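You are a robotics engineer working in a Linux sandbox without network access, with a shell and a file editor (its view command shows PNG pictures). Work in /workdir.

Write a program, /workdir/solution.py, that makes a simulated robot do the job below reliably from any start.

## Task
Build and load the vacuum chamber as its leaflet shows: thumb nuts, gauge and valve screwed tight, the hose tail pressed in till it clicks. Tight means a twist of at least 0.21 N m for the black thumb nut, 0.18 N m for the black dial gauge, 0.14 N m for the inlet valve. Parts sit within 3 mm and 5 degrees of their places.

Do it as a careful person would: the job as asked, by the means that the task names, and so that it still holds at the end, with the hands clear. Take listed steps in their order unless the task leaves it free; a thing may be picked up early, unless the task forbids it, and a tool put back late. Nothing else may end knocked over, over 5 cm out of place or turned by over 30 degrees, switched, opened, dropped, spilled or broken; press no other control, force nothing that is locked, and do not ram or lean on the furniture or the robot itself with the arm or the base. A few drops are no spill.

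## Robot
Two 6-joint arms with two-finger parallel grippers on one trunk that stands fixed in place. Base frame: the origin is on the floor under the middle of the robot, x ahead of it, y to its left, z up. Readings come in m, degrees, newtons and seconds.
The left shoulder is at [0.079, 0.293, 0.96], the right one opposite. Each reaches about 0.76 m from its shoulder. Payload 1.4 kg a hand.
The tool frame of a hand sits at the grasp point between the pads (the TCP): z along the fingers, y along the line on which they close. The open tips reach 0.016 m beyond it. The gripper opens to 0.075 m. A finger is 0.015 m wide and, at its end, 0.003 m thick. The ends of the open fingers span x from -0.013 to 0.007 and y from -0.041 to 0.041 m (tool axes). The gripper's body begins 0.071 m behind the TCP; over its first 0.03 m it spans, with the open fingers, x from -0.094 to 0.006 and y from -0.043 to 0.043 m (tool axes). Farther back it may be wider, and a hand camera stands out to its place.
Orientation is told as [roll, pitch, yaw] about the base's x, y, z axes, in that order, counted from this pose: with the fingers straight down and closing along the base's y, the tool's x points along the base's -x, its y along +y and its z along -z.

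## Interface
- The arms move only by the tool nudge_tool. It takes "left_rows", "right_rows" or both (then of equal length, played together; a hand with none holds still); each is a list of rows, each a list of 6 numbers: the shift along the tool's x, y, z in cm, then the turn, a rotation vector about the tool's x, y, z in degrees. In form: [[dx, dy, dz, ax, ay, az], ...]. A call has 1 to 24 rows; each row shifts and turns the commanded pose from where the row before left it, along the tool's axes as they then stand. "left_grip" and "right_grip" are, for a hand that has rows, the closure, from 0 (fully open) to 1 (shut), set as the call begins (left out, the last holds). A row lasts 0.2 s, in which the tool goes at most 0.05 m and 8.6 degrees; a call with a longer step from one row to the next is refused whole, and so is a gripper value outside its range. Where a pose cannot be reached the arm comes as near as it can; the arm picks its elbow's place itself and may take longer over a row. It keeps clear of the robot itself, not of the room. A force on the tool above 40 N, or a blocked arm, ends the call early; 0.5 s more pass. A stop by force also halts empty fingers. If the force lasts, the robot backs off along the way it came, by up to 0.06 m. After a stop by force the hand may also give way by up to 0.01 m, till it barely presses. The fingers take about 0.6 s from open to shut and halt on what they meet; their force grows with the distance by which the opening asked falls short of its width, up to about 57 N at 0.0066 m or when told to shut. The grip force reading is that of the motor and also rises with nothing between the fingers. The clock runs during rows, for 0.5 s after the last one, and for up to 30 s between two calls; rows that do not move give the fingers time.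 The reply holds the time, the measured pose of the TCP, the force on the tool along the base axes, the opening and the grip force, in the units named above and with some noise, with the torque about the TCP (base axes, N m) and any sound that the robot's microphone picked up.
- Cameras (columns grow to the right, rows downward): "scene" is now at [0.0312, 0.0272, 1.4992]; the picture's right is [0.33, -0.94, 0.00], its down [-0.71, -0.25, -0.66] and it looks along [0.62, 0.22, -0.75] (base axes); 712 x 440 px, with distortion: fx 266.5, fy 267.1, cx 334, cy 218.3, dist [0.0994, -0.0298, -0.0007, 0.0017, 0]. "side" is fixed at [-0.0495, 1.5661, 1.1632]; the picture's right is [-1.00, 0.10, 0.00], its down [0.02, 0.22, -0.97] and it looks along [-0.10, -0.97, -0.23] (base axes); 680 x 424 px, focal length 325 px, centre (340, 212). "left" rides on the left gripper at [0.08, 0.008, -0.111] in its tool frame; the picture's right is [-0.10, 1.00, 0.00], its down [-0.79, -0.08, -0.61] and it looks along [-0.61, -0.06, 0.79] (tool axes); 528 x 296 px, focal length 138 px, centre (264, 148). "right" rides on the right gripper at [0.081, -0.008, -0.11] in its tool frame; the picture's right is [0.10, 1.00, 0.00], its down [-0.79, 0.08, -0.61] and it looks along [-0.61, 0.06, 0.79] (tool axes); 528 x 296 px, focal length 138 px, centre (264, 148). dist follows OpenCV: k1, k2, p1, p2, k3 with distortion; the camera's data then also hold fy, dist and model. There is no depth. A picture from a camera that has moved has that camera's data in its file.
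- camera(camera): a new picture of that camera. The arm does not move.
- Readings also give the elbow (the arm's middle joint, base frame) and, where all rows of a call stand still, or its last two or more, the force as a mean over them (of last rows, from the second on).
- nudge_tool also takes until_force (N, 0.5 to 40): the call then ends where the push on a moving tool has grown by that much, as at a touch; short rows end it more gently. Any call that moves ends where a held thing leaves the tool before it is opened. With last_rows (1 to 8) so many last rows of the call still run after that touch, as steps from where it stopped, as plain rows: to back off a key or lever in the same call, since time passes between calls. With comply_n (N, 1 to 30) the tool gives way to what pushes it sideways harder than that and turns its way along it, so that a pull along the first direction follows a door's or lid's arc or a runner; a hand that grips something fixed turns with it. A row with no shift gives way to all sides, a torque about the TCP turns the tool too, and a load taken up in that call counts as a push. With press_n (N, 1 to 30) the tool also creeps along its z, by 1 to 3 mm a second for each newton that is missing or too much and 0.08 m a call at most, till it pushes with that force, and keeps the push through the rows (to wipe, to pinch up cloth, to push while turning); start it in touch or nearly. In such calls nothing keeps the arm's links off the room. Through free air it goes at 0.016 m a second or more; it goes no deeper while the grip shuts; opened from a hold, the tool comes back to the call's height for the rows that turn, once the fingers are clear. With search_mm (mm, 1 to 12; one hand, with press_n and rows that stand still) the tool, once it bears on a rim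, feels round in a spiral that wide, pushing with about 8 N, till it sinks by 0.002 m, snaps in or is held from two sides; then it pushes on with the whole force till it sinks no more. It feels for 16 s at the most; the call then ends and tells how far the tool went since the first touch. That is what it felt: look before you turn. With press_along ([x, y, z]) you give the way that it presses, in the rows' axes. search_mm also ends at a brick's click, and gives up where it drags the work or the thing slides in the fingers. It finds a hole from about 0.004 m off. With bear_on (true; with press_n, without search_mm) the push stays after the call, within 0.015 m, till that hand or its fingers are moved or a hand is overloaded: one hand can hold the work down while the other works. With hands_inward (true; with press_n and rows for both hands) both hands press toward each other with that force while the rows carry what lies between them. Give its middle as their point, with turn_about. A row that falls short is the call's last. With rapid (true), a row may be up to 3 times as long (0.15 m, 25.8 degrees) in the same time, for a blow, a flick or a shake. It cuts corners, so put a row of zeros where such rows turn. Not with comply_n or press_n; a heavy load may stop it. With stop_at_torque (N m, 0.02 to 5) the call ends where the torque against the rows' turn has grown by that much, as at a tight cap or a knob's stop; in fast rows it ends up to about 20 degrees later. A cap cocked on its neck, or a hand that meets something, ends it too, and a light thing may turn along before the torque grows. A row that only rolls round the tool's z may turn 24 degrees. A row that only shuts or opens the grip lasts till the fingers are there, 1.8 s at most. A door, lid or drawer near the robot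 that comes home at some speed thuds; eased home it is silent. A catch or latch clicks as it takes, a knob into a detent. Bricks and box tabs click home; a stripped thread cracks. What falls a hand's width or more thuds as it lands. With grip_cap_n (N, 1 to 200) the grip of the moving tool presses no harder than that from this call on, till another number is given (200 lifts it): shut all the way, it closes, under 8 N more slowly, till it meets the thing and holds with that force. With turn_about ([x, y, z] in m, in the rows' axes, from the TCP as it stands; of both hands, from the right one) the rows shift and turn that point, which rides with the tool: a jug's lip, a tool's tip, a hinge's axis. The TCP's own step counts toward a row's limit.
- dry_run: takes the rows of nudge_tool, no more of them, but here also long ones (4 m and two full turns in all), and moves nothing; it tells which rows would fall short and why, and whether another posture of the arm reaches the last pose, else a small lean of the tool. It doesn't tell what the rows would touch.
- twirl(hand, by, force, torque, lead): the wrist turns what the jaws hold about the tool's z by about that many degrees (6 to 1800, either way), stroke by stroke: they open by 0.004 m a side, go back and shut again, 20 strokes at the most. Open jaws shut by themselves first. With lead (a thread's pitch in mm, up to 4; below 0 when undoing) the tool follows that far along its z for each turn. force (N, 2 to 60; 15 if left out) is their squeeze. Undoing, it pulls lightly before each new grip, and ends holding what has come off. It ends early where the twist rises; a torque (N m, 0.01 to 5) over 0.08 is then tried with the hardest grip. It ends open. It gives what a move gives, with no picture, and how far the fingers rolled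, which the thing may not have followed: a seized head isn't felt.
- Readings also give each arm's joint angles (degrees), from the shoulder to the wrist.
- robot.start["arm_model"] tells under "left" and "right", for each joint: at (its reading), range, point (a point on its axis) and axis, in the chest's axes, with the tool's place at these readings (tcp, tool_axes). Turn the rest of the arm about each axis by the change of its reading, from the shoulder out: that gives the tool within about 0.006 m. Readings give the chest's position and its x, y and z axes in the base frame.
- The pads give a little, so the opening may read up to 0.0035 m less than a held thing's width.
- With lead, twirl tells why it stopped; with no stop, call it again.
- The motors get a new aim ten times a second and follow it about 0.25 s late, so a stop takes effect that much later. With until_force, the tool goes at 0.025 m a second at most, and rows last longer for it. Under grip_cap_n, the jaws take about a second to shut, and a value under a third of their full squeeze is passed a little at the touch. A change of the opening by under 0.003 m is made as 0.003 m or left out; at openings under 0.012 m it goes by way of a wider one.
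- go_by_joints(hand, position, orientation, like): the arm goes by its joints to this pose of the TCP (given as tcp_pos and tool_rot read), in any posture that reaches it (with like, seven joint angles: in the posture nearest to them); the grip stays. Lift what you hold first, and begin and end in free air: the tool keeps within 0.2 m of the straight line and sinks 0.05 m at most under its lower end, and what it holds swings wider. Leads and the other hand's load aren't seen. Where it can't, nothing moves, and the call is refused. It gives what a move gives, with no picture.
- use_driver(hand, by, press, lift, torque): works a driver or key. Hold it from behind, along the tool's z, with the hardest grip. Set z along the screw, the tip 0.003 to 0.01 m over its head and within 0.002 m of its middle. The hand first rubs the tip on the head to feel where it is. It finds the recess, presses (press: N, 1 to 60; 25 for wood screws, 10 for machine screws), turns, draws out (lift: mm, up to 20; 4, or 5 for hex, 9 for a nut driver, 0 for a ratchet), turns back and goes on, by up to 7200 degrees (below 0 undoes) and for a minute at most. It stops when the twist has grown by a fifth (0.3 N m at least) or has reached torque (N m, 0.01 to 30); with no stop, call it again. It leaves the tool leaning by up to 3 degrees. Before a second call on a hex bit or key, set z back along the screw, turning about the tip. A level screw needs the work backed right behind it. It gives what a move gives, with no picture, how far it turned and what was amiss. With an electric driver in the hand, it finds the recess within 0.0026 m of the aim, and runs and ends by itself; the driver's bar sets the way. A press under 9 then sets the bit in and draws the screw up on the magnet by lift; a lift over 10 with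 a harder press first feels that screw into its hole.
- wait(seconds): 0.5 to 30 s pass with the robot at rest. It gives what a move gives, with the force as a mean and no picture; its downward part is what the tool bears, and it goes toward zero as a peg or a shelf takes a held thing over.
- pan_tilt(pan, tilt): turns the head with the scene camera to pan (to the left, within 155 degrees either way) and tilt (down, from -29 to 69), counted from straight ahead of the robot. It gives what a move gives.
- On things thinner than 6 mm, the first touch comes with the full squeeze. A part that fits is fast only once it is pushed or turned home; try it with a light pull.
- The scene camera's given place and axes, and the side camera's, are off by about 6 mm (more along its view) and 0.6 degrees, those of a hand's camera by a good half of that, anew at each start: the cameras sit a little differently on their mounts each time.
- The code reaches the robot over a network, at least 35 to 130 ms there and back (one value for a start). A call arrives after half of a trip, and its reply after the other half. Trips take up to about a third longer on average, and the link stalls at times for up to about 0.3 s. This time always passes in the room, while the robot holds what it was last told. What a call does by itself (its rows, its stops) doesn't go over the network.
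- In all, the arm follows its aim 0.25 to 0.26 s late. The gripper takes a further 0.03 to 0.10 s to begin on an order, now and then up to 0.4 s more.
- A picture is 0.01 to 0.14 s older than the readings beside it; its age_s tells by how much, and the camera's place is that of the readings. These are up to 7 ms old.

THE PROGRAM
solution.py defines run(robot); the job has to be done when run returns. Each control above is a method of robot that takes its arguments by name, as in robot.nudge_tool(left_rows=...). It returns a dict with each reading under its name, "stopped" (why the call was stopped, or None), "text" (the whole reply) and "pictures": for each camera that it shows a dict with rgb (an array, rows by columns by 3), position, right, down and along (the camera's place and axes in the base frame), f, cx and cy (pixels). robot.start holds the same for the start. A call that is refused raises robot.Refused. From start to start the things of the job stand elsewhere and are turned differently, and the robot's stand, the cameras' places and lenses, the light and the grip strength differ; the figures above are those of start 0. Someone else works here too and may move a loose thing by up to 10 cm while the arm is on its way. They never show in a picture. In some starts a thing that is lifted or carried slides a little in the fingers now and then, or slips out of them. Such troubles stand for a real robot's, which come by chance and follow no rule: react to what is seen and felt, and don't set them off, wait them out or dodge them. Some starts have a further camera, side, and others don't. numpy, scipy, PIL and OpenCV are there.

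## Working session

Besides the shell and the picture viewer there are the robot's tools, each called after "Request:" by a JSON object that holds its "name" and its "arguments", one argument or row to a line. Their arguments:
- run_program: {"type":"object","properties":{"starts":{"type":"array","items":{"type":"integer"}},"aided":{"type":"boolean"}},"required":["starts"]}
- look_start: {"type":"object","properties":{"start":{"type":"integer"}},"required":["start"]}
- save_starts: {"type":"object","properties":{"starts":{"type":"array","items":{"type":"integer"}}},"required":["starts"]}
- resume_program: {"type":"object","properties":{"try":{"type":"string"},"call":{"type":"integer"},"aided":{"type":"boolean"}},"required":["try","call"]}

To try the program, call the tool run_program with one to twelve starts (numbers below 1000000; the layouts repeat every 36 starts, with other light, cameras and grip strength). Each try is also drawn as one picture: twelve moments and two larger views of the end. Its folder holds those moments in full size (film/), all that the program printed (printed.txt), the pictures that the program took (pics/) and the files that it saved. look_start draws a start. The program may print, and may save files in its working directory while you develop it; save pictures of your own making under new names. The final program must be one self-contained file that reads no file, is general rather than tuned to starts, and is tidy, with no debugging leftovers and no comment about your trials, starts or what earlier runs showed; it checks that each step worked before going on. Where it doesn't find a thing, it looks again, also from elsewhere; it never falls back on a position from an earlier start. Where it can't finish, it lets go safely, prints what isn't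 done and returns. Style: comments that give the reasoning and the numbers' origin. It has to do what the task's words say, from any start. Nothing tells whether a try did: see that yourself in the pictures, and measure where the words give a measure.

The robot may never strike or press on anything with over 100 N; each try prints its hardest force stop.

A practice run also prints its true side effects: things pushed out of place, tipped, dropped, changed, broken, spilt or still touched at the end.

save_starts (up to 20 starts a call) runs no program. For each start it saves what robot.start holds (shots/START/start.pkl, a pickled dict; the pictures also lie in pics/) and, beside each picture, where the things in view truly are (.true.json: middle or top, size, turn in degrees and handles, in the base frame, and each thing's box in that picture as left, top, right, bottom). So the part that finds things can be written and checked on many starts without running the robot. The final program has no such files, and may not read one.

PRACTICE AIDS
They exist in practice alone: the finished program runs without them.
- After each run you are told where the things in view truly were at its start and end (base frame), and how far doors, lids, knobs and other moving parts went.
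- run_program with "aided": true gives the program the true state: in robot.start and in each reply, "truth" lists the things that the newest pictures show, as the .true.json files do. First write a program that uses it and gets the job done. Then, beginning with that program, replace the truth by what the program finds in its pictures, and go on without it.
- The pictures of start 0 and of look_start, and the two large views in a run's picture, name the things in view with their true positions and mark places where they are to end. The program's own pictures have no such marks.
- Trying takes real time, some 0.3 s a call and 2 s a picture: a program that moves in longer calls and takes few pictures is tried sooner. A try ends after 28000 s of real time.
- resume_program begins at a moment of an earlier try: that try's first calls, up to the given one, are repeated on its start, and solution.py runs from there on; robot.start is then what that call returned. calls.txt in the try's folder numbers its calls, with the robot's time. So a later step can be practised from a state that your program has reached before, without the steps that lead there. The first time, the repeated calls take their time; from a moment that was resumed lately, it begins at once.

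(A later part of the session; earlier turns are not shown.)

```bash
cd /workdir && cat src/i_cell.py src/ib_seeking.py
```

```text
# ---------------------------------------------------------------------------
# The robot at its table: looking, getting about, and keeping track of the things.
# ---------------------------------------------------------------------------

# Places for the left hand's camera, mirrored for the right: TCP, then heading, lean and roll in degrees.
# They differ in every joint, so that each joint's offset shows, and stay 7 cm over the rods.
SURVEY = [((0.30, 0.42, 0.99), 5, 10, 0), ((0.47, 0.44, 0.98), -20, 30, 15), ((0.50, 0.22, 0.98), -25, 28, -20),
          ((0.36, 0.22, 0.98), -55, 20, -35), ((0.33, 0.13, 0.99), 10, 20, 25), ((0.45, 0.05, 0.99), -35, 42, 0),
          ((0.27, 0.26, 0.97), -30, 5, 10)]
PARKED = ((0.24, 0.56, 1.06), 55, 25, 0)  # out of the head camera's way
WORKSPACE = (0.15, -0.45), (0.92, 0.72)
HEAD_TURNS = [(4, 55), (22, 50), (-16, 50)]  # pan and tilt; the first shows the whole workspace
COUNTS = {"nut": 3}


class Missing(Failed):
    def __init__(self, thing):
        super().__init__(f"the {thing.kind} is not where it was")
        self.thing = thing


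class Cell:
    def __init__(self, robot):
        self.link = Link(robot)
        self.arms = [Arm(self.link, side) for side in ("left", "right")]
        self.things, self.gains, self.head_error, self.random = [], {}, np.eye(4), np.random.default_rng(0)
        self.front = self.left_end = None  # the table's edges
        self.first_views = []

    def all(self, kind):
        return [thing for thing in self.things if thing.kind == kind]

    def one(self, kind):
        return self.all(kind)[0]

    def other(self, arm):
        return self.arms[arm is self.arms[0]]

    def standing(self, but=()):
        return [t for t in self.things if t not in but and all(t is not arm.held for arm in self.arms)]

    # ----- getting about

    def posture(self, arm, place):
        at, *angles = place
        heading, lean, roll = np.array(angles) * DEG * [arm.chain.sign, 1, arm.chain.sign]
        return arm.chain.solve(pose(hand_axes(heading, lean, roll), np.array(at) * [1, arm.chain.sign, 1]))

    def go(self, arm, q, pace=0.03, may_park=True):
        """Go round the things with a wide margin; failing that, with the other arm parked, or with a narrow one.

        A load is kept well over the table, where it can be taken up again if it slips.
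        """
        arm.realign()
        for margin in (0.018, 0.018, 0.008) if may_park else (0.018, 0.008):
            least_x = self.front + 0.08 if arm.held and margin > 0.01 else -np.inf
            path = Space(arm, self.standing(), self.other(arm)).route(arm.q, q, arm.opening, margin, least_x)
            if path is not None:
                return arm.follow(arm.timed(path, pace))
            note("  no way", arm.side, margin)  #dev
            if may_park:
                self.park(self.other(arm))
        raise Failed(f"no clear way for the {arm.side} arm")

    def park(self, arm):
        q = self.posture(arm, PARKED)
        if norm(q - arm.q) > 10 * DEG:
            self.go(arm, q, 0.035, False)

    def make_room(self, arm, postures):
        """Park the other arm if it stands near these postures."""
        other = self.other(arm)
        if Space(other, [], arm, postures).clearance(other.q, other.opening) < 0.012:
            self.park(other)

    # ----- looking

    def look(self, arm=None):
        """A picture from a hand's camera, or else from the head's."""
        if arm:
            view = arm.look()
        else:
            view = View(self.link.call("camera", camera="scene")["pictures"]["scene"])
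            view.T = view.T @ self.head_error
        view.balance(self.gains.get(arm.side if arm else "scene", np.ones(3)))
        view.hands = [(hand_solids(a.opening, a.chain.sign), a.tool) for a in self.arms if a is not arm]
        return view

    def look_over(self, turn_number=0):
        for arm in self.arms:
            if not arm.held:
                self.park(arm)
        pan, tilt = HEAD_TURNS[turn_number]
        self.link.call("pan_tilt", pan=pan, tilt=tilt)
        return self.look()

    def hiding(self, *but):
        """The things that may stand between a camera and a part."""
        for arm in self.arms:
            if arm.held:
                arm.held.T = arm.part
        return [(t.solids, t.T) for t in self.things if t not in but and t.solids
                and any(norm(t.T[:2, 3] - b.T[:2, 3]) < 0.2 for b in but)]

    def fit(self, views, thing, spread, T=None, reaches=(4, 3, 2, 1.5, 1.5), start=None):
        return Fit(views, thing.solids, thing.T if T is None else T, spread, self.hiding(thing), reaches, start)

    def sight(self, view, thing, T, doubt, rise):
        """The best fit of a resting part that may lie up to `doubt` beside T, and `rise` mm over or under it."""
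        starts, outline = [T], Outline(view, thing.solids, T, self.hiding(thing))
        if len(outline.at) > 5:
            starts.insert(0, shifted(T, outline.best_slide(T, doubt)[0]))
        spread = level_spread(T, (5, 5, rise, 0.4, 0.4, 5))
        return max((self.fit([view], thing, spread, T, (3, 3, 2, 1.5, 1.5)) for T in starts), key=lambda fit: fit.match)

    def set_pose(self, thing, T):
        """Take over a part's place and yaw, for it and all that is built on it or lies on it."""
        change = flat(*T[:2, 3], 0, yaw_of(T @ inverse(thing.T))) @ inverse(flat(*thing.T[:2, 3]))
        for other in self.things:
            if other is thing or {"base": other.fitted, "tray": other.on_tray}.get(thing.kind):
                other.T = change @ other.T

    def anchored(self, view, main):
        """Correct a view's pose so that it shows the base or the tray as known; returns the correction."""
        anchors = [main] + [t for t in self.things if (t.on_tray if main.kind == "tray" else t.fitted and t.kind == "lid")]
        solids = [solid.moved(inverse(main.T) @ t.T) for t in anchors for solid in t.solids]
        start, others, fits = inverse(view.arm.corrections.get(main.kind, np.eye(4))) @ main.T, self.hiding(*anchors), []
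        spread = (3, 3, 3, 0.5, 0.5, 0.5) if main.kind == "base" else (5, 5, 2, 0.4, 0.4, 1.5)
        for reaches in ((5, 4, 3, 2, 1.5, 1.5), (3, 2, 1.5, 1.5)):
            fits.append(Fit([view], solids, main.T, spread, others, reaches, start))
            start = pose(main.T[:3, :3], fits[0].T[:3, 3])  # the shiny rods can hold a fit at a wrong turn
        fit = max(fits, key=lambda fit: fit.match)
        correction = view.arm.corrections[main.kind] = main.T @ inverse(fit.T) if fit.match > 0.3 else np.eye(4)
        note("    anchor", view.arm.side, (fit.T[:3, 3] - main.T[:3, 3]) * 1000, turn_vector(fit.T @ inverse(main.T)) / DEG, fit.match, fit.seen)  #dev
        if fit.match < 0.25 and fit.seen > 0.3:
            raise Missing(main)
        view.T = correction @ view.T
        return correction

    def watch(self, arm, points, camera, postures=None, steep=False, sought=None):
        """Put a hand's camera where it sees these points well, across the line of sight of another camera,
        and clear of the other arm in its postures. Tells whether it got there."""
        worker, middle, count = self.other(arm), points.mean(0), 6000
        around_z, up, far, aside, lean, roll = self.random.uniform(
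            [-180 * DEG, 10 * DEG, 0.10, -60 * DEG, 20 * DEG, -25 * DEG],
            [180 * DEG, 50 * DEG, 0.32, 60 * DEG, 85 * DEG, 25 * DEG], (count, 6)).T
        up, lean = up + steep * 30 * DEG, lean - steep * 20 * DEG
        poses = np.tile(np.eye(4), (count, 1, 1))
        poses[:, :3, :3] = about(2, around_z + np.pi + aside) @ about(1, -lean) @ about(2, roll) @ FINGERS_DOWN
        poses[:, :3, 3] = (middle + far[:, None] * (about(2, around_z) @ about(1, -up))[..., 0]
                           - poses[:, :3, :3] @ arm.mount[:3, 3])
        q = np.vstack([arm.q, arm.chain.solve(poses)])
        stay = np.arange(len(q)) == 0
        able = arm.room(q) > 3 * DEG
        q, stay = q[able], stay[able]
        cameras = arm.chain.tool(q) @ arm.mount
        seen = (points - cameras[:, None, :3, 3]) @ cameras[:, :3, :3]
        slopes = seen[..., :2] / np.maximum(seen[..., 2:], 0.01)
        # The picture spans slopes of 1.9 by 1.07; its own fingers fill the half with y over 0.
        inside = (np.abs(slopes[..., 0]) < 1.7) & (slopes[..., 1] > -0.98) & (slopes[..., 1] < -0.08)
        sight, other_sight = (unit(middle - T[..., :3, 3]) for T in (cameras, camera))
        merit = inside.mean(1) ** 2 * norm(np.cross(sight, other_sight)) / (norm(seen.mean(1)) + 0.05) * (1 + 0.3 * stay)
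        some = np.argsort(-merit)[:500]
        clearance = Space(arm, self.standing(), worker, postures).clearance(q[some], arm.opening)
        some = some[clearance > (0.029 if sought else 0.015)][:80]  # a sought part may lie anywhere near
        tool = worker.tool if postures is None else worker.chain.tool(postures[0])
        hiding = [(hand_solids(worker.opening, worker.chain.sign), tool)] + [
            (t.solids, t.T) for t in self.standing([sought])
            if t.kind in ("base", "tray", "lid", "gauge", "valve", "blank", "sinker") and norm(t.T[:2, 3] - middle[:2]) < 0.25]
        for k in some:
            merit[k] *= unhidden(points, cameras[k, :3, 3], hiding).mean()
        for k in sorted(some, key=lambda k: -merit[k])[:5]:
            try:
                note("  watch", merit[k], stay[k], (cameras[k, :3, 3] - middle) * 1000)  #dev
                if not stay[k]:
                    self.go(arm, q[k], may_park=False)
                return bool(merit[k] > 0.3)
            except Failed:
                continue
        return False

    # ----- the first look round

    def survey(self):
        # Until the things are found, all up to the rods' height counts as taken.
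        self.things = [Thing("unknown", np.eye(4), [box((170, 900), (-900, 900), (700, 915))])]
        views = [self.look_over()]
        for arm in self.arms:
            for place in SURVEY:
                self.go(arm, self.posture(arm, place), 0.035)
                views.append(self.look(arm))
            self.park(arm)
        for arm in (None, *self.arms):
            own = [view for view in views if view.arm is arm]
            gains = wood_gains(own, grid(np.arange(0.36, 0.66, 0.01), np.arange(-0.1, 0.5, 0.01), TABLE))
            self.gains[arm.side if arm else "scene"] = gains
            for view in own:
                view.balance(gains)
        calibration = Calibration(self.arms, views)
        self.head_error = calibration.head_error
        self.find_parts(views)
        level = [thing for thing in self.things if thing.kind not in ("tube", "tray")]
        calibration.level(level, [TABLE + PAINT[thing.kind][0] * MM for thing in level])
        self.head_error = calibration.head_error
        for thing in self.things:
            T = flat(*thing.T[:2, 3], TABLE + PAINT[thing.kind][0] * MM, yaw_of(thing.T))
            thing.T = Fit(nearest_views(views, T), thing.solids, T, (6, 6, 0.3, 0.05, 0.05, 3), self.hiding(thing),
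                          reaches=(5, 4, 3, 2, 1.5, 1.5)).T
        tray, gasket = self.one("tray"), self.one("black gasket")
        self.things += [*tray_parts(tray), Thing("battens", flat(*gasket.T[:2, 3], TABLE)), Thing("clutter", tray.T)]
        self.first_views, (self.front, self.left_end) = views, table_edges(views[0])

    def find_parts(self, views):
        found = []
        for kind in PAINT:
            count = COUNTS.get(kind, 1)
            known = found + [part for tray in found if tray.kind == "tray" for part in tray_parts(tray)]
            fits = search(views, kind, *WORKSPACE, known, count)
            for turn_number in range(1, len(HEAD_TURNS)):
                if len(fits) < count:
                    fits = search([self.look_over(turn_number)] + views[1:], kind, *WORKSPACE, known, count)
            for view in views[1:]:
                if len(fits) < count:
                    fits += search([view] + [v for v in views if v is not view], kind, *WORKSPACE,
                                   known + [Thing(kind, fit.T) for fit in fits], count - len(fits))
            if len(fits) < count:
                raise Failed(f"the {kind} was not found")
            found += [Thing(kind, fit.T) for fit in fits]
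        self.things = found


# ---------------------------------------------------------------------------
# Finding a part again after it has fallen or has been moved. What differs from the first
# pictures, and has its colours, tells where to look; two close pictures tell how it lies.
# ---------------------------------------------------------------------------

HUES = {**{kind: paint[0][0] for kind, (_, paint) in PAINT.items()},
        **dict.fromkeys(("washer", "sinker", "lid"), "haze grey white"),
        "blank": "brass red", "ring": "blue grey", "nut": "black brass",
        "valve": "brass red grey", "gauge": "black white grey brass", "tail": "brass red"}


def hue_share(view, kind, pixels):
    view.shares = view.shares or colour_shares(view)
    return sample(sum(view.shares[name] for name in HUES[kind].split()), pixels) * view.usable(pixels)


def changes(view, before, places):
    """How surely the places look different in two pictures; a pixel's shift between them doesn't count."""
    now, then = sample(view.colour, view.project(places)), before.project(places)
    low, high = (sample(spread(before.colour, np.ones((3, 3))), then) for spread in (cv2.erode, cv2.dilate))
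    differs = norm(np.maximum(np.maximum(low - now, now - high), 0) * [1, 2, 2])
    return np.where(before.usable(then), np.minimum(differs / 10, 1), 0.5)


def cheapest(places, costs, apart):
    """Costs and places, the cheapest first, no two nearer than `apart`."""
    costs = costs.copy()
    while costs.min() < np.inf:
        place = places[costs.argmin()]
        yield costs.min(), place
        costs[norm(places - place) < apart] = np.inf


def reach_to(arm, points):
    return norm(points[..., :2] - arm.chain.root[:2])


class Seeking(Cell):
    def nearer_arm(self, thing):
        return min(self.arms, key=lambda arm: reach_to(arm, thing.T[:3, 3]))

    def on_floor(self, places, known):
        """The places brought to what a part would lie on there: the table, or a wide, flat thing."""
        places = places * [1, 1, 0] + TABLE * EZ
        for thing in known:
            if thing.kind in ("tray", "base", "lid", "battens"):
                plate = thing.body[0]
                over = plate.sideways(apply(inverse(thing.T), places)[..., :2]) < 0
                places[..., 2] = np.maximum(places[..., 2], over * (thing.T[2, 3] + plate.high))
        return places

    def lookouts(self):
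        """Ever new pictures of the table: from the head, then from the hands."""
        yield self.look_over()
        behind = self.one("base").T[:3, 3] + 0.12 * EX  # what the chamber hides from the head
        for arm in self.arms:
            if self.watch(arm, behind + around(30, 0) * MM, pose(at=behind + EX), steep=True):
                yield self.look(arm)
        for turn_number in range(1, len(HEAD_TURNS)):
            yield self.look_over(turn_number)
        for arm, place in itertools.product(self.arms, SURVEY[::2]):
            with contextlib.suppress(Failed):
                self.go(arm, self.posture(arm, place), 0.035)
                yield self.look(arm)

    def sightings(self, view, thing, lost_at):
        """The likeliest places of a lost part in a picture."""
        known, (low, high) = self.standing([thing]), WORKSPACE
        xs, ys = (np.arange(a, b, 3 * MM) for a, b in zip((self.front, low[1]), (high[0], self.left_end)))
        floor = self.on_floor(grid(xs, ys, 0).reshape(len(ys), len(xs), 3), known)
        places = floor + max(thing.size.min() / 2, 2 * MM) * EZ
        before = min(self.first_views, key=lambda first: norm(first.T[:3, 3] - view.T[:3, 3]))
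        odds = changes(view, before, places) * hue_share(view, thing.kind, view.project(places))
        odds[odds > 0.1] *= unhidden(places[odds > 0.1], view.T[:3, 3], [(t.solids, t.T) for t in known] + view.hands)
        # A blot of the part's own size counts; a wider one is something else.
        width = thing.size.max() / 2.5 / (3 * MM)
        odds = (cv2.GaussianBlur(odds, (0, 0), width) - cv2.GaussianBlur(odds, (0, 0), 3 * width)).ravel()
        floor = floor.reshape(-1, 3)
        costs = np.where(odds > 0.03, -odds / (1 + (norm(floor - lost_at) / 0.2) ** 2), np.inf)
        found = list(itertools.islice(cheapest(floor, costs, 0.6 * thing.size.max() + 12 * MM), 3))
        note("  sightings", [(round(cost, 2), np.round(place * 1000)) for cost, place in found])  #dev
        return [place for cost, place in found if cost < 0.4 * found[0][0]]

    def lying_fit(self, views, thing, place, last):
        """How a part lies near a place, if not as it did `last`: (how well that matches, its pose)."""
        others, starts = self.hiding(thing), [last, thing.taken_from[0]]
        for rest in thing.rests() + [turn(tilt * DEG * EY) for tilt in (25, 50, 72) if thing.kind == "blank"]:
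            slid = []
            for T in thing.laid_out(rest, place, 15 * DEG):
                outline = Outline(views[0], thing.solids, T, others)
                if len(outline.at) > 5:
                    shift, merit = outline.best_slide(T, 10 * MM + thing.size.max() / 3)
                    slid.append((merit, shifted(T, shift)))
            starts += [T for _, T in sorted(slid, key=lambda start: -start[0])[:4]]

        def rated(T, propped):
            """Each edge found speaks for a pose and each missing one against; a propped pose needs more."""
            spread = level_spread(T, (6, 6, 6, 10, 10, 10) if propped else (5, 5, 1.5, 1, 1, 8))
            fit = Fit(views, thing.solids, T, spread, others, (7, 5, 3, 2, 1.5, 1.5)[not propped:])
            outlines = [o for o in (Outline(view, thing.solids, fit.T, others) for view in views) if len(o.at)]
            if fit.seen < 0.3 or not outlines:
                return -np.inf, 0.0, T
            hue = np.hstack([hue_share(o.view, thing.kind, o.at + 1.5 * o.normals) for o in outlines]).mean()
            match = fit.match / np.sqrt(thing.plainness) * min(hue / 0.4, 1)
            return (match - 0.3 - 0.1 * propped) * sum(o.weights.sum() for o in outlines), match, fit.T

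        fits = [rated(T, propped) for T in starts for propped in (False, True)]
        for attempt in range(21):
            T = sorted(fits, key=lambda fit: -fit[0])[attempt % 3][2] @ pose(at=thing.middle)
            fits.append(rated(T @ nudged(self.random.normal(0, np.repeat([4 * MM, 14 * DEG], 3))) @ pose(at=-thing.middle), True))
        self.all_fits = fits  #dev
        return max(fits, key=lambda fit: fit[0])[1:]

    def inspect(self, thing, place, last):
        """The same, from two close pictures taken across each other."""
        points, views = place + around(thing.size.max() / 2 + 10 * MM, 10 * MM), []
        nearer = min(self.arms, key=lambda arm: reach_to(arm, place))
        if norm((apply(last, thing.middle) - place)[:2]) > MM or apply(last, thing.corners)[:, 2].min() > place[2] + 15 * MM:
            thing.T = thing.laid_out(np.eye(3), place)[0]
        try:
            for arm in (nearer, nearer, self.other(nearer), self.other(nearer)):
                if len(views) < 2:
                    self.park(self.other(arm))
                    if self.watch(arm, points, views[0].T if views else pose(at=place + EX), steep=True, sought=thing):
                        views.append(self.look(arm))
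            return self.lying_fit(views, thing, place, last) if views else (0.0, last)
        finally:
            thing.T = last

    def locate(self, thing):
        """Search for a part. One that was built in counts as there unless it is plainly seen elsewhere."""
        last, lost_at = thing.T, self.on_floor(apply(thing.T, thing.middle), self.standing([thing]))
        best, tried = (0.0, last), []
        sightings = (place for view in self.lookouts() for place in self.sightings(view, thing, lost_at))
        for place in itertools.chain([lost_at], sightings):
            if all(norm(place - other) > 10 * MM for other in tried):
                best = max(best, self.inspect(thing, place, last), key=lambda found: found[0])
                tried.append(place)
                note("  inspected", thing.kind, place * 1000, best[0], fmt(best[1]))  #dev
                if best[0] > 0.75 - 0.03 * len(tried) or len(tried) > 9:
                    break
        match, T = best[0], thing.right_way_up(best[1])
        shift = apply(T, thing.middle) - apply(last, thing.middle)
        tipped = tilt_of(inverse(T) @ last) > np.clip(6 * MM / thing.size.max(), 7 * DEG, 20 * DEG)
        as_before = abs(shift[2]) < 3.5 * MM and not tipped and not toppled(last)
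        seated = thing.on_tray or thing.fitted
        if match < (0.6 if seated else 0.45) or (seated and as_before and norm(shift) < 3.5 * MM):
            return
        thing.on_tray = thing.fitted = False
        if as_before:
            self.set_pose(thing, T)
        else:
            thing.T = T
```

```bash
cd /workdir && cat src/d_arm.py
```

```text
# ---------------------------------------------------------------------------
# One arm: its true pose, and moves that allow for its soft, sticky joints.
# A joint is a spring with dry friction: it trails its aim by a fixed angle while
# it slides and stands still inside that band. So the rows are worked out in joint
# space, with the aim led by that angle, and end with the aim in the band's middle.
# ---------------------------------------------------------------------------

TRAIL = np.array([0.55, 1.45, 1.05, 1.25, 1.0, 0.8]) * DEG  # aim minus reading, sliding
DRAG = np.array([0.2, 0.2, 0.2, 1.0, 1.0, 1.0])  # viscous lag, in rows
STIFFNESS = np.array([80.0, 80, 80, 10, 10, 10])  # N m / rad
FLEX = np.array([0, 0, 0, 0.35, 0.6, 0.6]) * DEG  # bend past the encoder, per N m
WEIGHTS = {"tube": 2.1, "lid": 3.5, "sinker": 1.2, "gauge": 1.0, "valve": 0.8}  # N, felt at the wrist
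FULL_OPENING = 75 * MM
ROW_SHIFT, ROW_TURN, CALL_ROWS = 0.049, 8.4 * DEG, 24  # just inside the limits of nudge_tool


class Link:
    """The robot's calls, keeping the newest readings and the sounds heard."""

    def __init__(self, robot):
        self.robot, self.readings, self.sounds = robot, dict(robot.start), ""

    def call(self, name, **arguments):
        try:
            reply = getattr(self.robot, name)(**arguments)
        except self.robot.Refused as refusal:
            raise Failed(f"{name} was refused: {refusal}") from None
        self.readings.update(reply)
        self.sounds += str(reply.get("heard") or "")
        return reply

    def heard(self, *words):
        """Whether there was such a sound since this was last asked."""
        sounds, self.sounds = self.sounds, ""
        return any(word in sounds for word in words)


class Arm:
    def __init__(self, link, side):
        self.link, self.side, self.chain, self.as_read = link, side, Chain(side), Chain(side)
        self.offsets = np.zeros(6)  # true minus read joint angles; see Calibration
        self.aim, self.astray = self.read(), True  # the joint angles aimed at; whether that is only a guess
        self.mount = inverse(self.chain.tool(self.aim)) @ View(link.readings["pictures"][side]).T
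        self.friction = np.column_stack([np.zeros(6), TRAIL])  # per joint: middle and half width of its band
        self.doubt = np.tile(np.diag([0.4 * DEG, 0.15 * DEG]) ** 2, (6, 1, 1))
        self.kick = np.full((6, 2), 1.3) * TRAIL[:, None]  # pulse that just frees a joint, each way
        self.closure, self.held, self.grasp = 0.0, None, None
        self.corrections = {}  # by kind of anchor: the last one that its camera needed
        self.in_hand = self.as_taken = np.eye(4)  # the held part in the tool's axes: now, and when gripped

    def reading(self, name):
        return np.array(self.link.readings[f"{self.side}_{name}"])

    def read(self):
        """The angles are read to 0.1 degrees and the TCP to 0.1 mm; together they give about 0.03."""
        q = self.reading("joint angles")[JOINTS] * DEG
        T, J = self.as_read.tool(q), self.as_read.jacobian(q)
        axes = Rotation.from_euler("xyz", self.reading("tool_rot"), degrees=True).as_matrix() @ FINGERS_DOWN
        miss = np.r_[np.zeros(6), 4 * (self.reading("tcp_pos") - T[:3, 3]), turn_vector(axes @ T[:3, :3].T)]
        return q + np.linalg.lstsq(np.vstack([np.eye(6), 4 * J[:3], J[3:]]), miss, rcond=None)[0]

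    def error(self, q):
        return self.offsets + FLEX * self.chain.wrist_load(q)

    @property
    def q(self):
        read = self.read()
        return read + self.error(read)

    @property
    def tool(self):
        return self.chain.tool(self.q)

    @property
    def opening(self):
        return float(self.reading("opening"))

    @property
    def part(self):
        return self.tool @ self.in_hand

    @property
    def holds(self):
        return self.held is not None and self.opening > max(1 * MM, self.grasp.width - 5 * MM)

    @property
    def at_ease(self):
        return np.abs(self.aim - self.neutral(self.read())).max() < 0.8 * DEG

    def room(self, q):
        """The least angle between true joint angles and the ends of their ranges; -1 if unreachable."""
        read = q - self.offsets
        room = np.minimum(read - LOWEST, HIGHEST - read)
        room[..., 2] -= 20 * DEG  # the elbow is straight at 14 degrees, and of no use near there
        return np.nan_to_num(room.min(-1), nan=-1.0)

    def send(self, aims, **options):
        """Play joint aims as rows, split where a step is too long."""
        aims = np.clip(np.vstack([self.aim, aims]), LOWEST + 0.2 * DEG, HIGHEST - 0.2 * DEG)
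        aims[0], aims[:, 2] = self.aim, np.maximum(aims[:, 2], 17 * DEG)
        while True:
            poses = self.chain.tool(aims)
            steps = inverse(poses[:-1]) @ poses[1:]
            counts = np.maximum(norm(steps[:, :3, 3]) / ROW_SHIFT, norm(turn_vector(steps)) / ROW_TURN)
            counts = np.ceil(counts / (3 if options.get("rapid") else 1))
            if counts.max() <= 1:
                break
            aims = np.vstack([aims[0]] + [np.linspace(a, b, max(int(n), 1) + 1)[1:]
                                          for a, b, n in zip(aims, aims[1:], counts)])
        rows = np.column_stack([steps[:, :3, 3] * 100, turn_vector(steps) / DEG]).tolist()
        for first in range(0, len(rows), CALL_ROWS):
            reply = self.link.call("nudge_tool", **{f"{self.side}_rows": rows[first:first + CALL_ROWS],
                                                    f"{self.side}_grip": self.closure}, **options)
            if reply["stopped"] or "out of reach" in reply["text"]:
                self.aim, self.astray = self.read(), True
                raise Failed(f"the {self.side} arm was stopped: {reply['stopped'] or 'out of reach'}")
        self.aim = aims[-1]

    def realign(self):
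        """After a stop the robot aims at where the arm then stood, which is not read. An absolute move sets it anew."""
        if self.astray:
            self.aim, self.astray = self.read(), False
            self.link.call("go_by_joints", hand=self.side, position=self.reading("tcp_pos").tolist(),
                           orientation=self.reading("tool_rot").tolist(), like=self.reading("joint angles").tolist())

    def bearing(self, q):
        """How far the joints give under the weight of what the hand holds."""
        if not self.held:
            return np.zeros(6)
        middle = apply(self.in_hand, self.held.corners.mean(0))
        return self.chain.jacobian(q, middle)[2] * WEIGHTS.get(self.held.kind, 0) / STIFFNESS

    def neutral(self, read):
        """The aim that lies in the middle of the joints' bands at these readings."""
        return read + self.friction[:, 0] + self.bearing(read)

    def follow(self, path, push=None, at=(0, 0, 0), hold=2, wait=False, learn=True, **options):
        """Run along true joint angles, one a row.

        `push` is a wrench (tool on work, at a point of the tool) to build up on the way and keep,
        or several, spread evenly over the rows. With `wait`, the fingers get to their opening first.
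        """
        start = self.read()
        path = np.vstack([start, path - self.error(np.asarray(path))])
        still = np.abs(path - start).max(0) < 0.1 * DEG
        path[:, still] = start[still]
        steps = np.diff(path, axis=0)
        speed = np.vstack([0 * start, (steps[:-1] + steps[1:]) / 2, 0 * start])
        way = np.zeros_like(path)
        for k in range(len(steps)):
            moving = np.clip(steps[k] / (0.03 * DEG), -1, 1)
            way[k + 1] = np.where(np.abs(moving) < 1, np.clip(way[k] + moving, -1, 1), moving)
        way[0] = way[1]
        aims = np.array([self.neutral(q) for q in path]) + self.friction[:, 1] * way + DRAG * speed
        aims = np.vstack([aims] + [aims[-1]] * hold)
        if push is not None:
            knots = np.array(push if np.ndim(push) == 2 else (np.zeros(6), push))
            rows = np.linspace(0, len(knots) - 1, len(aims))
            wrenches = np.column_stack([np.interp(rows, range(len(knots)), part) for part in knots.T])
            reads = [*path, *[path[-1]] * hold]
            aims = aims + [w @ self.chain.jacobian(q, at) / STIFFNESS for q, w in zip(reads, wrenches)]
        else:
            aims = np.vstack([aims, self.neutral(path[-1])])
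        if wait:  # a first row that stands still lasts that long; the robot takes it only from an arm at ease
            aims = np.vstack([[self.aim] if self.at_ease else [self.neutral(start)] * 3, aims])
        self.send(aims, **options)
        if push is not None or self.astray or not learn:
            return
        end = self.read()
        slid = (np.sum(steps[-4:] * way[-1], 0) > 0.2 * DEG) & (np.abs(end - start) > 0.15 * DEG)
        self.learn(path[-1] - end, way[-1], slid & (np.abs(way[-1]) == 1))

    def learn(self, short, way, slid):
        """Kalman update of each joint's band from how far it fell short; the band drifts with posture."""
        self.doubt[:, 0, 0] += (0.1 * DEG) ** 2
        for j in np.flatnonzero(slid):
            h = np.array([1, way[j]])
            gain = self.doubt[j] @ h / (h @ self.doubt[j] @ h + (0.15 * DEG) ** 2)
            self.friction[j] += gain * np.clip(short[j], -DEG, DEG)
            self.doubt[j] -= np.outer(gain, h @ self.doubt[j])
        self.friction[:, 0] = np.clip(self.friction[:, 0], -DEG, DEG)  # more than that is a touch, not friction

    def timed(self, path, pace):
        """Rows along a joint path with a soft start and stop; `pace` is metres per row."""
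        poses = self.chain.tool(path)
        steps = inverse(poses[:-1]) @ poses[1:]
        length = np.r_[0, np.cumsum(np.maximum(norm(steps[:, :3, 3]), 0.3 * norm(turn_vector(steps))) + 1e-9)]
        count = int(length[-1] / pace) + 2
        speed = np.minimum(np.minimum(np.arange(count) + 1, count - np.arange(count)), 3.0)
        at = np.cumsum(speed) / speed.sum() * length[-1]
        return np.column_stack([np.interp(at, length, joint) for joint in path.T])

    def line(self, goal, start=None, count=12):
        """Joint angles along the straight way of the tool to a pose."""
        start = self.tool if start is None else start
        share = np.linspace(0, 1, count)[:, None]
        poses = np.tile(np.eye(4), (count, 1, 1))
        poses[:, :3, 3] = start[:3, 3] + share * (goal[:3, 3] - start[:3, 3])
        poses[:, :3, :3] = start[:3, :3] @ Rotation.from_rotvec(share * turn_vector(inverse(start) @ goal)).as_matrix()
        return self.chain.solve(poses)

    def move(self, goal, pace=0.008, **options):
        path = self.line(goal)
        if np.isnan(path).any() or self.room(path[-1]) < -0.5 * DEG:
            raise Failed(f"out of the {self.side} arm's reach")
        self.follow(self.timed(path, pace), **options)

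    def rise(self, by):
        """Straight up, as far as the arm reaches. Far out the shoulder sticks hardest, so the height is checked."""
        goal = shifted(self.tool, by * EZ)
        for extra in (0, 2 * MM, 6 * MM):
            path = self.line(shifted(goal, extra * EZ))
            path = path[np.cumprod(self.room(path) > min(0, self.room(path[0]) - DEG)) > 0]
            if len(path) > 1 and goal[2, 3] - self.tool[2, 3] > min(5 * MM, by / 3):
                self.follow(self.timed(path, max(0.008, by / 12)))

    def rest(self, rows=1):
        """Put the aim in the middle of the bands where the arm stands: it then presses on nothing."""
        self.send([self.neutral(self.read())] * rows)

    def bear(self, read, point, force):
        """Aim past the posture `read`, so that a point of the tool presses with this force."""
        aim = self.neutral(read) + force @ self.chain.jacobian(read, point)[:3] / STIFFNESS
        self.send(np.vstack([np.linspace(self.aim, aim, 5)[1:], aim, aim]))

    def set_opening(self, opening):
        """The fingers go there as the next move begins."""
        self.closure = float(np.clip(1 - opening / FULL_OPENING, 0, 1))

    def grip(self, opening, **options):
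        self.set_opening(opening)
        self.send([self.aim] * 2, **options)

    def swung(self, q, point, height):
        """Joint angles with a point of the tool brought to a height by the shoulder alone."""
        q = q.copy()
        for _ in range(3):
            q[1] += (height - apply(self.chain.tool(q), point)[2]) / self.chain.jacobian(q, point)[2, 1]
        return q

    def dip(self, point, height):
        """Send a point of the tool toward a height by the shoulder alone: the other joints stay stuck, so the way
        is known. It presses with about 0.4 N for each millimetre it is kept from. Returns the angle still missing."""
        start = self.q
        end = self.swung(start, point, height)
        self.follow(self.timed(np.linspace(start, end, 5), 0.005), learn=False)
        return end[1] - self.q[1]

    def swing_to(self, point, height):
        """The same through free air, till it is there. A short way takes a little more, to free the joint."""
        way = np.sign(height - apply(self.tool, point)[2])
        for extra in np.array([0, 0.7, 2, 4.5]) * MM:
            left = (height - apply(self.tool, point)[2]) * way
            if left < (1.1 if way < 0 else 2) * MM:
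                return
            short = self.dip(point, height + way * extra)
            note("      sank", left * way * 1000, short / DEG, self.friction[1] / DEG)  #dev
            if way < 0 and left > 4 * MM and not extra:  # this tells the shoulder's friction here and now
                self.friction[1, 0] = np.clip(self.friction[1, 0] + 0.8 * np.clip(short, -0.5 * DEG, 0.5 * DEG), -DEG, DEG)

    def landing(self, frame, goal):
        """Where a dip to the height of `goal` would bring a frame of the tool."""
        return self.chain.tool(self.swung(self.q, frame[:3, 3], goal[2, 3])) @ frame

    def landing_miss(self, frame, goal):
        """Shift (x, y) and yaw from there to the goal."""
        landed = self.landing(frame, goal)
        return np.r_[goal[:2, 3] - landed[:2, 3], turn_vector(goal @ inverse(landed))[2]]

    def jog(self, frame, miss, lever, least):
        """One small step of a frame of the tool by `miss`; yaw counts as much as it moves a point at `lever`.

        The big joints jump by millimetres when they break free. The wrist's joints, given
        one-row pulses, step by about 0.45 of what the pulse has over their breakaway.
        """
        before, size = self.read(), 3 if lever else 2
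        J = self.chain.jacobian(self.q, frame[:3, 3])[[0, 1, 5]] * [[1], [1], [lever]]
        joints = max(([3, 4, 5][:size], [3, 0, 5][:size], [2, 4, 5][:size]),
                     key=lambda some: abs(np.linalg.det(J[:size, some])) * (4 if some[:2] == [3, 4] else 1))
        want, pulse = np.zeros(6), np.zeros(6)
        want[joints] = np.linalg.solve(J[:size, joints], (miss * [1, 1, lever])[:size])
        joints = [j for j in joints if norm(J[:, j] * want[j]) > least]
        for j in joints:
            pulse[j] = np.sign(want[j]) * (self.kick[j, int(want[j] > 0)] + 2.0 * min(abs(want[j]), DEG))
        middle, after = self.neutral(before), np.clip(want, -0.5 * DEG, 0.5 * DEG)
        self.send([middle + pulse, middle + after])
        moved = self.read() - before
        for j in joints:
            short = min(abs(want[j]), DEG) - moved[j] * np.sign(want[j])
            stuck = abs(moved[j]) < 0.06 * DEG
            self.kick[j, int(want[j] > 0)] += np.clip(0.8 * short + 0.1 * DEG * stuck, -0.4 * DEG, 0.4 * DEG)
        self.kick = np.clip(self.kick, 0.3 * TRAIL[:, None], 2.5 * TRAIL[:, None])

    def trim(self, frame, goal, within, lever=0.0, tries=6):
        """Bring the landing miss under `within`."""
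        for _ in range(tries):
            miss = self.landing_miss(frame, goal)
            if norm(miss * [1, 1, lever]) < within:
                return
            self.jog(frame, miss, lever, within / 2)

    def hover(self, frame, goal, height, aside=1.0):
        """The tool's pose from which sinking by `height` brings a frame of the tool to `goal`.

        That way is slanted; it is cut short where it would begin more than `aside` off the upright.
        """
        q = self.chain.solve(goal @ inverse(frame))
        if self.room(q) < -0.5 * DEG:
            raise Failed(f"out of the {self.side} arm's reach")
        way = self.chain.jacobian(q, frame[:3, 3])[:3, 1]
        height = min(height, aside * abs(way[2]) / (norm(way[:2]) + 1e-6))
        return self.chain.tool(self.swung(q, frame[:3, 3], goal[2, 3] + height))

    def look(self):
        view = View(self.link.call("camera", camera=self.side)["pictures"][self.side])
        view.arm, view.read, view.opening = self, self.read(), self.opening
        self.locate(view)
        for hull in hand_hulls(view.opening):
            view.cover(apply(inverse(self.mount), hull))
        return view

    def locate(self, view):
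        view.tool = self.chain.tool(view.read + self.error(view.read))
        view.T = view.tool @ self.mount


# The finger in the tool's axes (mm), measured with both hands' cameras: at each z the
# x of its back edge and its thickness. Its front face is at x = 6, its pad is flat.
FINGER = np.array([(14.5, -9.8, 1.9), (8, -15.8, 3.1), (0, -21.6, 4.6), (-10, -28.1, 6.2),
                   (-25, -37.2, 12.4), (-45, -50.9, 20.8), (-71, -94, 24)])
FINGER_FRONT, FINGER_END = 6.0, 15.4
PAD_THICKNESS = 0.9  # the fingers look that much farther out than the opening reads
DARK = (-1, 0, 0)


def finger_outline(opening):
    wires, pad = [], opening / MM / 2 + PAD_THICKNESS
    for side in (1, -1):
        if pad > 10:
            wires.append(Wire([(x, side * pad, z) for z, x, _ in FINGER[:6]], (0, side, 0), DARK))
        wires.append(Wire([(FINGER_FRONT, side * (pad + t), z) for z, _, t in FINGER[:6]], (0, -side, 0), DARK))
        wires.append(Wire([(FINGER_FRONT, side * (pad + y), FINGER_END) for y in (0.3, 1.5)], -EZ, DARK))
    return wires


def hand_hulls(opening):
    """Convex pieces of the hand that stand in its own camera's picture."""
    pad = opening / MM / 2 + PAD_THICKNESS
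    hulls = [list(itertools.product((-94, 8), (-46, 46), (-71, -100))),
             list(itertools.product((-80, 20), (-36, 36), (-85, -135)))]
    for side, first in itertools.product((1, -1), range(len(FINGER) - 1)):
        hulls.append([(x, side * (pad + y), z + (z > 10)) for z, back, thick in FINGER[first:first + 2]
                      for x, y in ((back, 0), (FINGER_FRONT, 0), (FINGER_FRONT, thick))])
    return [np.array(hull, float) * MM for hull in hulls]


def hand_solids(opening, sign):
    """The hand as it hides things from other cameras, in the tool's axes."""
    sideways, pad = pose(turn(-90 * DEG * EX)), opening / MM / 2 + PAD_THICKNESS
    solids = [box((-95, 9), (-45, 45), (-100, -70)), Round(33, (-220, -100), at=(-44, 0)),
              box((68, 106), (8 * sign - 22, 8 * sign + 22), (-138, -100)), box((0, 70), (-10, 18), (-128, -112))]
    for (z0, back0, _), (z1, back1, thick) in ((FINGER[0], FINGER[3]), (FINGER[3], FINGER[5]), (FINGER[5], FINGER[6])):
        corners = [(back0 - 1, -z0 - 1.5), (FINGER_FRONT + 1, -z0 - 1.5), (FINGER_FRONT + 1, -z1), (back1 - 1, -z1)]
        solids += [Prism(corners, y, frame=sideways) for y in ((pad, pad + thick), (-pad - thick, -pad))]
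    return solids
```

```bash
cd /workdir && cat src/n_job.py src/j_grips.py
```

```text
# ---------------------------------------------------------------------------
# The job, in the leaflet's order.
# ---------------------------------------------------------------------------

ORDER = (["black gasket", "cradle"] + ["blank"] * 3 + ["sinker", "tube", "red gasket", "lid"] + ["washer"] * 3
         + ["nut"] * 3 + ["ring"] * 2 + ["valve", "gauge", "tail"])
TAIL_CATCH = 2.5 * MM  # over its seat, the hose tail stands on its catch


class Job(Screwing):
    def seat_for(self, kind):
        """The next seat for a part of this kind, on what has been built so far."""
        base, done = self.one("base"), sum(thing.fitted for thing in self.all(kind))
        if kind == "blank":  # the far pocket first: the hand then has no blank to reach over
            cradle = self.one("cradle")
            taken = [blank.T[:3, 3] for blank in self.all(kind) if blank.fitted]
            pockets = {x: apply(cradle.T, x * MM * EX) for x in POCKETS}
            x = max((x for x, at in pockets.items() if all(norm(at - other) > 12 * MM for other in taken)),
                    key=lambda x: reach_to(self.arms[1], pockets[x]))
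            away = sum((unit((pockets[x] - at) * [1, 1, 0]) for at in taken if norm(pockets[x] - at) < 36 * MM), 0 * EX)
            return Seat(cradle, (x, 0, 4), entry=16, rise=105, play=0.55, lever=10, aside=5.5 * away)
        if kind in ("washer", "nut"):
            rod = Thing("rod", base.T @ pose(at=np.r_[RODS[2 - done], ROD_TOP] * MM))
            down, drop = (23, 4.5) if kind == "washer" else (21, 9.5)
            return Seat(rod, (0, 0, -down), entry=down, rise=45, play=0.45, drop=drop)
        if kind in ("ring", *PORTS):
            port = Thing("port", self.one("lid").T @ pose(at=np.r_[PORTS.get(kind) or [*PORTS.values()][done], 16] * MM))
            if kind == "ring":
                return Seat(port, (0, 0, -1.3), entry=3.3, rise=30, play=1, drop=3.3)
            return Seat(port, (0, 0, 2.7 if kind == "valve" else 2.1), entry=11, rise=35, play=0.5, drop=5)
        if kind == "red gasket":
            return Seat(self.one("tube"), (0, 0, 104), entry=6, rise=50, play=1)
        if kind == "tail":
            return Seat(self.one("valve"), (0, 0, VALVE_TOP), entry=12, rise=35, play=0.5, drop=4.5)
        return {"black gasket": Seat(base, (0, 0, FLOOR), entry=13.6, rise=160, play=2, drop=15.5),
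                "cradle": Seat(base, (0, 0, FLOOR), entry=8, rise=40, play=1, lever=35),
                "sinker": Seat(base, (0, 0, 90.8), entry=6, rise=30, play=1, lever=30),
                "tube": Seat(base, (0, 0, 16.8), entry=9.5, rise=155, play=2.2),
                "lid": Seat(base, (0, 0, 131), entry=29, rise=45, play=0.5, lever=74)}[kind]

    # ----- mishaps

    def persist(self, thing, action, attempts=9):
        """Do something with a part; after a mishap, put things right and try again."""
        mishap = None
        for attempt in range(attempts):
            try:
                if mishap:
                    self.recover(thing, mishap, thorough=attempt % 2 == 0)
                return action()
            except Failed as failure:
                note("FAILED", failure)  #dev
                checkpoint(self, "failed " + thing.kind)  #dev
                mishap = failure
        raise mishap

    def withdraw(self, arm):
        """Open a hand that has lost its part, and lift the hand clear of the work."""
        arm.realign()
        arm.rest()
        if arm.held and not arm.holds:
            thing, arm.held = arm.held, None
            fell_back = norm((arm.part - thing.taken_from[0])[:2, 3]) < 12 * MM
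            thing.T, thing.on_tray = thing.taken_from if fell_back else (arm.part, False)
        if not arm.held and arm.closure == 1:
            arm.grip(arm.opening + 10 * MM)
        middles, radii = arm_balls(arm, arm.q, arm.opening)
        over = norm((middles - self.one("base").T[:3, 3])[:, :2]) < BASE_RADIUS
        lack = np.max(TABLE + np.where(over, ROD_TOP + 20, 50) * MM - middles[:, 2] + radii)
        if lack > 0 or Space(arm, self.standing()).clearance(arm.q, arm.opening) < 10 * MM:
            arm.rise(max(lack, LIFT))

    def recover(self, thing, mishap, thorough):
        for arm in self.arms:
            self.withdraw(arm)
        arm = self.holder(thing)
        if isinstance(mishap, Missing):
            self.locate(mishap.thing)
        elif not arm and (thorough or not thing.fitted):
            self.locate(thing)
        elif arm and thorough and thing.kind in ("blank", *PAINT):  # for a new grip
            self.lay_by(arm)

    def holder(self, thing):
        return next((arm for arm in self.arms if arm.held is thing), None)

    # ----- the steps

    def loading_cost(self, site):
        """How tight it would be between the rods, for the cradle and the blanks, with the base at a site."""
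        trial, cost = copy.copy(self), 0
        trial.things = [Thing("base", pose(self.one("base").T[:3, :3], site))]
        for kind in ORDER[1:5]:
            seat = trial.seat_for(kind)
            part, arm = Thing(kind, seat.place), self.nearer_arm(self.one(kind))
            cost += min(best_plan([arm], part, [trial.in_seat(part, seat)]).cost, 8)
            trial.things.append(part)
            part.fitted = True
        return cost / 2

    def bring_base_near(self):
        base = self.one("base")
        sites = [(cost + self.loading_cost(site) + 20 * self.homeless(site), site)
                 for cost, site in itertools.islice(self.sites(), 12)]
        sites = sorted(sites, key=lambda site: site[0])[:5]
        site = min(sites, key=lambda site: site[0] + np.clip(self.drag_plan(site[1]).cost, 15, 75) / 12)[1]
        note("SITE", site)  #dev
        for _ in range(3):
            self.clear_way(site)
            if norm(site - base.T[:3, 3]) > 15 * MM:
                self.drag_base(site)
        self.measure_base()

    def fetch(self, thing, seat):
        """Take a part with a grip that also suits its seat; where there is none, set it aside first."""
        for _ in range(5):
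            plan = best_plan(self.arms, thing, [self.on_table(thing), self.in_seat(thing, seat)])
            if plan.arm and not (thing.kind == "cradle" and plan.grip.width < 5 * MM):  # its thin wall is a poor hold
                note("PLAN", thing.kind, plan.arm.side, plan.cost, plan.grip.lean / DEG, plan.grip.width * 1000)  #dev
                self.take(plan, thing)
                checkpoint(self, "took " + thing.kind)  #dev
                return plan.arm
            self.set_aside(thing, onward=[self.in_seat(thing, seat)])
        raise Failed(f"no way to bring the {thing.kind} to its place")

    def install(self, thing):
        seat = self.seat_for(thing.kind)
        arm = self.holder(thing) or self.fetch(thing, seat)
        self.carry(arm, seat)
        self.set_in(arm, seat)
        thing.slack = THREADS[thing.kind].way if thing.kind in THREADS else TAIL_CATCH * (thing.kind == "tail")
        self.link.heard()
        self.let_go(arm, seat.facing(lifted(seat.place, thing.slack), arm), max(seat.rise - seat.drop, 0.03), SEAT_ROOM)
        # A washer hardly shows against the lid; that it slid down its rod has to do.
        seen = thing.kind == "washer" or (not self.link.heard("thud") and self.sits(thing, seat.eyes))
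        thing.fitted = True
        if not seen:
            self.locate(thing)
        checkpoint(self, "done " + thing.kind)  #dev
        if not thing.fitted:
            raise Failed(f"the {thing.kind} has not stayed in its place")

    def build_in(self, thing, tighten=True):
        """Bring a part to its place unless it is there, and make it fast; returns how far a screw was turned."""
        if not thing.fitted:
            self.install(thing)
        if thing.kind == "tail":
            self.press_home(thing)
        return self.screw(thing, tighten) if thing.kind in THREADS else 0

    def tighten_nuts(self):
        """Put the last nut on and go round, till each has held its twist since any was turned."""
        nuts, firm = sorted(self.all("nut"), key=lambda nut: nut.fitted), 0
        for nut in itertools.islice(itertools.cycle(nuts), 9):
            firm = 1 if self.persist(nut, lambda: self.build_in(nut)) > 45 * DEG else firm + 1
            if firm == len(nuts):
                return

    def add(self, kind):
        thing, *more = [thing for thing in self.all(kind) if not thing.fitted]
        if kind == "nut" and not more:
            self.tighten_nuts()
        else:  # the first nuts are only run down, so that the lid closes evenly
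            self.persist(thing, lambda: self.build_in(thing, tighten=kind != "nut"))

    def steps(self):
        """What is to do, as (its name, the call that does it)."""
        return [("finding the parts", self.survey), ("base", lambda: self.persist(self.one("base"), self.bring_base_near))
                ] + [(kind, lambda kind=kind: self.add(kind)) for kind in ORDER]

    def finish(self):
        """Put down what a hand still holds, and take both hands clear."""
        for arm in self.arms:
            try:
                if self.all("base"):
                    self.withdraw(arm)
                if arm.held:
                    self.lay_by(arm)
                self.park(arm)
            except Failed as failure:
                print(f"The {arm.side} hand is not clear: {failure}.")


def run(robot):
    job = Job(robot)
    steps = job.steps()
    try:
        while steps:
            steps[0][1]()
            steps.pop(0)
        print("The chamber is built and loaded.")
    except Failed as failure:
        print(f"Stopped: {failure}. Not done: {', '.join(name for name, _ in steps)}.")
    job.finish()


# ---------------------------------------------------------------------------
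# Grips. The fingers always close level; the hand may lean about that line, which
# lengthens its reach. About 20 degrees suits the slant of the fingertips best.
# ---------------------------------------------------------------------------

PAD = np.array([(x, 0, z) for z in np.arange(-15, 16.1, 0.5) for x in np.arange(-9, 6.1, 0.5)
                if x > -6 - 1.1 * (16 - z)]) * MM
LEANS = np.array([0, 6, 12, 18, 24, 30, 36, 42, 47, 52]) * DEG
BOTH_WAYS = (0, 180)

# kind: [(where on the part, directions of closing, width there, height of the fingertips and of the
#         top of the faces they grip, how much worse this grip is than the best)], in mm and degrees
PINCHES = {
    "base": [(45 * np.array([np.cos(a * DEG), np.sin(a * DEG)]), (a, a + 180), 2.6, 14.5, 25.6, 0)
             for a in range(0, 360, 10)],
    "black gasket": [((54.2, 0), BOTH_WAYS, 11.3, tip, 4, cost) for tip, cost in ((-1.5, 0), (0.9, 3))],
    "red gasket": [((53.3, 0), BOTH_WAYS, 13, 2, 10, 0)],
    "tube": [((51.4, 0), BOTH_WAYS, 5.2, 88, 110, 0)],
    "cradle": [((x, 0), (90,), 30, 10, 20, (x / 20) ** 2) for x in (-31, -20, 0, 20, 31)] + [
        ((x, 0), (0,), 2.4, 15.5, 20, 5) for x in (-36.3, 36.3)],
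    "blank": [((0, 0), (0,), 20, 58, 80, 0), ((0, 0), (0,), 20, 66, 80, 1)],
    "sinker": [((0, 0), (90,), 30, 3, 12, 0)] + [((0, 0), range(0, 180, 15), 13, 14, 24, 1)],
    "lid": [(at, range(30, 360, 60), 26, 8, 16, 0) for at in PORTS.values()],
    "washer": [((0, 0), (0,), 22, -3.5, 2, 0), ((0, 0), (0,), 22, 0.9, 2.9, 8)],
    "nut": [((0, 0), (0,), 30, 3, 15, 0)],
    "ring": [((0, 0), (0,), 20, -1.5, 3, 0), ((0, 0), (0,), 20, 0.9, 3.9, 8)],
    "valve": [((0, 0), range(0, 360, 20), 19, 31.5, 43.7, 0)],
    "gauge": [((0, 0), (90, 270), 22, 40, 62, 0)],
    "tail": [((0, 0), (0,), 8, 10.5, 30, 0)],
}
# Further pinches for a part that has toppled: (middle, line of closing, width)
GIRTHS = {"blank": [((0, 0, z), EX, 20) for z in (12, 40)], "gauge": [((0, 0, 42), EX, 52)],
          "cradle": [((x, 0, 10), EZ, 20) for x in (12, 32)], "sinker": [((25, 0, 6), EZ, 12), ((28, 0, 6), EY, 30)],
          "nut": [((0, 0, 7.7), EZ, 15.4)], "valve": [((0, 0, 15.9), EZ, 55.7)], "tail": [((0, 0, 10.5), EZ, 45)]}
SIDE_ROOM, SEAT_ROOM = 8 * MM, 4 * MM  # between each open finger and the part: to take it, and to let it go


class Grip:
    """The tool's pose T in a part's axes, with the pads' touching part centred on `at`."""

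    def __init__(self, at, across, lean, width, tip, top, cost=0.0):
        R = hand_axes(across - np.pi / 2, lean)
        pad = PAD @ R.T
        height = tip * MM - pad[:, 2].min()
        touching = pad[pad[:, 2] + height < top * MM].mean(0)
        self.T = pose(R, np.r_[np.array(at) * MM - touching[:2], height])
        self.lean, self.width, self.tip = lean, width * MM, tip * MM
        self.cost, self.rough = cost + abs(lean - 20 * DEG) / (30 * DEG), False


def grips_for(kind):
    return [Grip(at, across * DEG, lean, *rest) for at, directions, *rest in PINCHES[kind]
            for across in directions for lean in LEANS]


def toppled_grips(thing, T):
    """Grips on a part that lies at T, along those of its pinches that are about level.

    Taken with the hand leaned far back, it comes upright as the hand leans forward.
    """
    pinches = [(np.r_[at, (tip + top) / 2], turn(across * DEG * EZ)[:, 0], width, cost)
               for at, directions, width, tip, top, cost in PINCHES[thing.kind] for across in directions if across < 180]
    grips, seen = [], set()
    for U, (at, line, width, cost), way in itertools.product(
            thing.alike(T), pinches + [(*girth, 2) for girth in GIRTHS.get(thing.kind, [])], (1, -1)):
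        line, side = way * U[:3, :3] @ line, unit(np.cross(EZ, way * U[:3, :3] @ line))
        frame = pose(np.column_stack([line, side, np.cross(line, side)]), apply(U, np.array(at) * MM))
        if abs(line[2]) < (0.2 if thing.symmetry else 0.1) and frame.round(3).tobytes() not in seen:
            seen.add(frame.round(3).tobytes())
            for lean, depth in itertools.product([*-LEANS[1:8], *LEANS], (3, 7)):
                grip = Grip((0, 0), 0, lean, width, -depth, depth, cost + 2 / depth + 3 * abs(line[2]))
                grip.T, grip.rough = inverse(T) @ frame @ grip.T, True
                grips.append(grip)
    return grips


def upright_ways(arm, poses, rise):
    """Joint angles (..., 5, 6) along the straight way up from tool poses."""
    poses = np.repeat(poses[..., None, :, :], 5, -3)
    poses[..., 2, 3] += rise * np.array([0, 0.2, 0.45, 0.7, 1])
    return arm.chain.solve(poses)


def way_costs(space, poses, rise, opening):
    """How poor each tool pose is, with the way up from it: inf if it is unreachable or in something."""
    q = upright_ways(space.arm, poses, rise)
    room = space.arm.room(q).min(-1)
    costs = np.full(room.shape, np.inf)
    able = np.argwhere(room > 1.5 * DEG)
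    for first in range(0, len(able), 100):
        some = tuple(able[first:first + 100].T)
        # Leaned farther than it ever has to for reach, the hand is hard to steer.
        lean = np.arctan2(-poses[some][:, 2, 0], -poses[some][:, 2, 2])
        crowding = space.crowding(q[some], opening).max(-1) + (np.maximum(lean - LEANS[-1], 0) / (8 * DEG)) ** 2
        # The wrist's sideways joint is best near its middle: there its small steps move the tip level.
        sideways = (q[some][:, 0, 4] - 90 * DEG) / (35 * DEG)
        costs[some] = np.where(crowding < 12, crowding + 8 * DEG / room[some] + sideways ** 2, np.inf)
    return costs


def overhangs(things):
    """The room under the fitted lid: a hand can't come down into it."""
    rim = SHAPES["lid"][0][0].corners / MM
    return [Thing("overhang", t.T, [Prism(rim, (-130, 0))]) for t in things if t.kind == "lid" and t.fitted]


class Plan:
    """Which arm takes a part with which grip, and the part's pose at each end."""

    def __init__(self, cost, arm=None, grip=None, poses=None):
        self.cost, self.arm, self.grip, self.poses = cost, arm, grip, poses


def best_plan(arms, thing, ends, grips=None):
    """`ends` are (the poses that the part may have there, rise, room beside the fingers, things around)."""
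    first, best = ends[0][0][0], Plan(np.inf)
    grips = grips or (toppled_grips(thing, first) if toppled(first) else grips_for(thing.kind))
    for arm, width in itertools.product(arms, {grip.width for grip in grips}):
        some = [grip for grip in grips if grip.width == width]
        costs, chosen = np.array([grip.cost for grip in some]), []
        for poses, rise, side_room, things in ends:
            live, tools = costs < best.cost, np.array(poses) @ np.array([grip.T for grip in some])[:, None]
            each = np.full(tools.shape[:2], np.inf)
            each[live] = way_costs(Space(arm, things + overhangs(things)), tools[live], rise, width + 2 * side_room)
            costs, chosen = costs + each.min(1), chosen + [np.array(poses)[each.argmin(1)]]
        if costs.min() < best.cost:
            best = Plan(costs.min(), arm, some[costs.argmin()], [poses[costs.argmin()] for poses in chosen])
    return best
```

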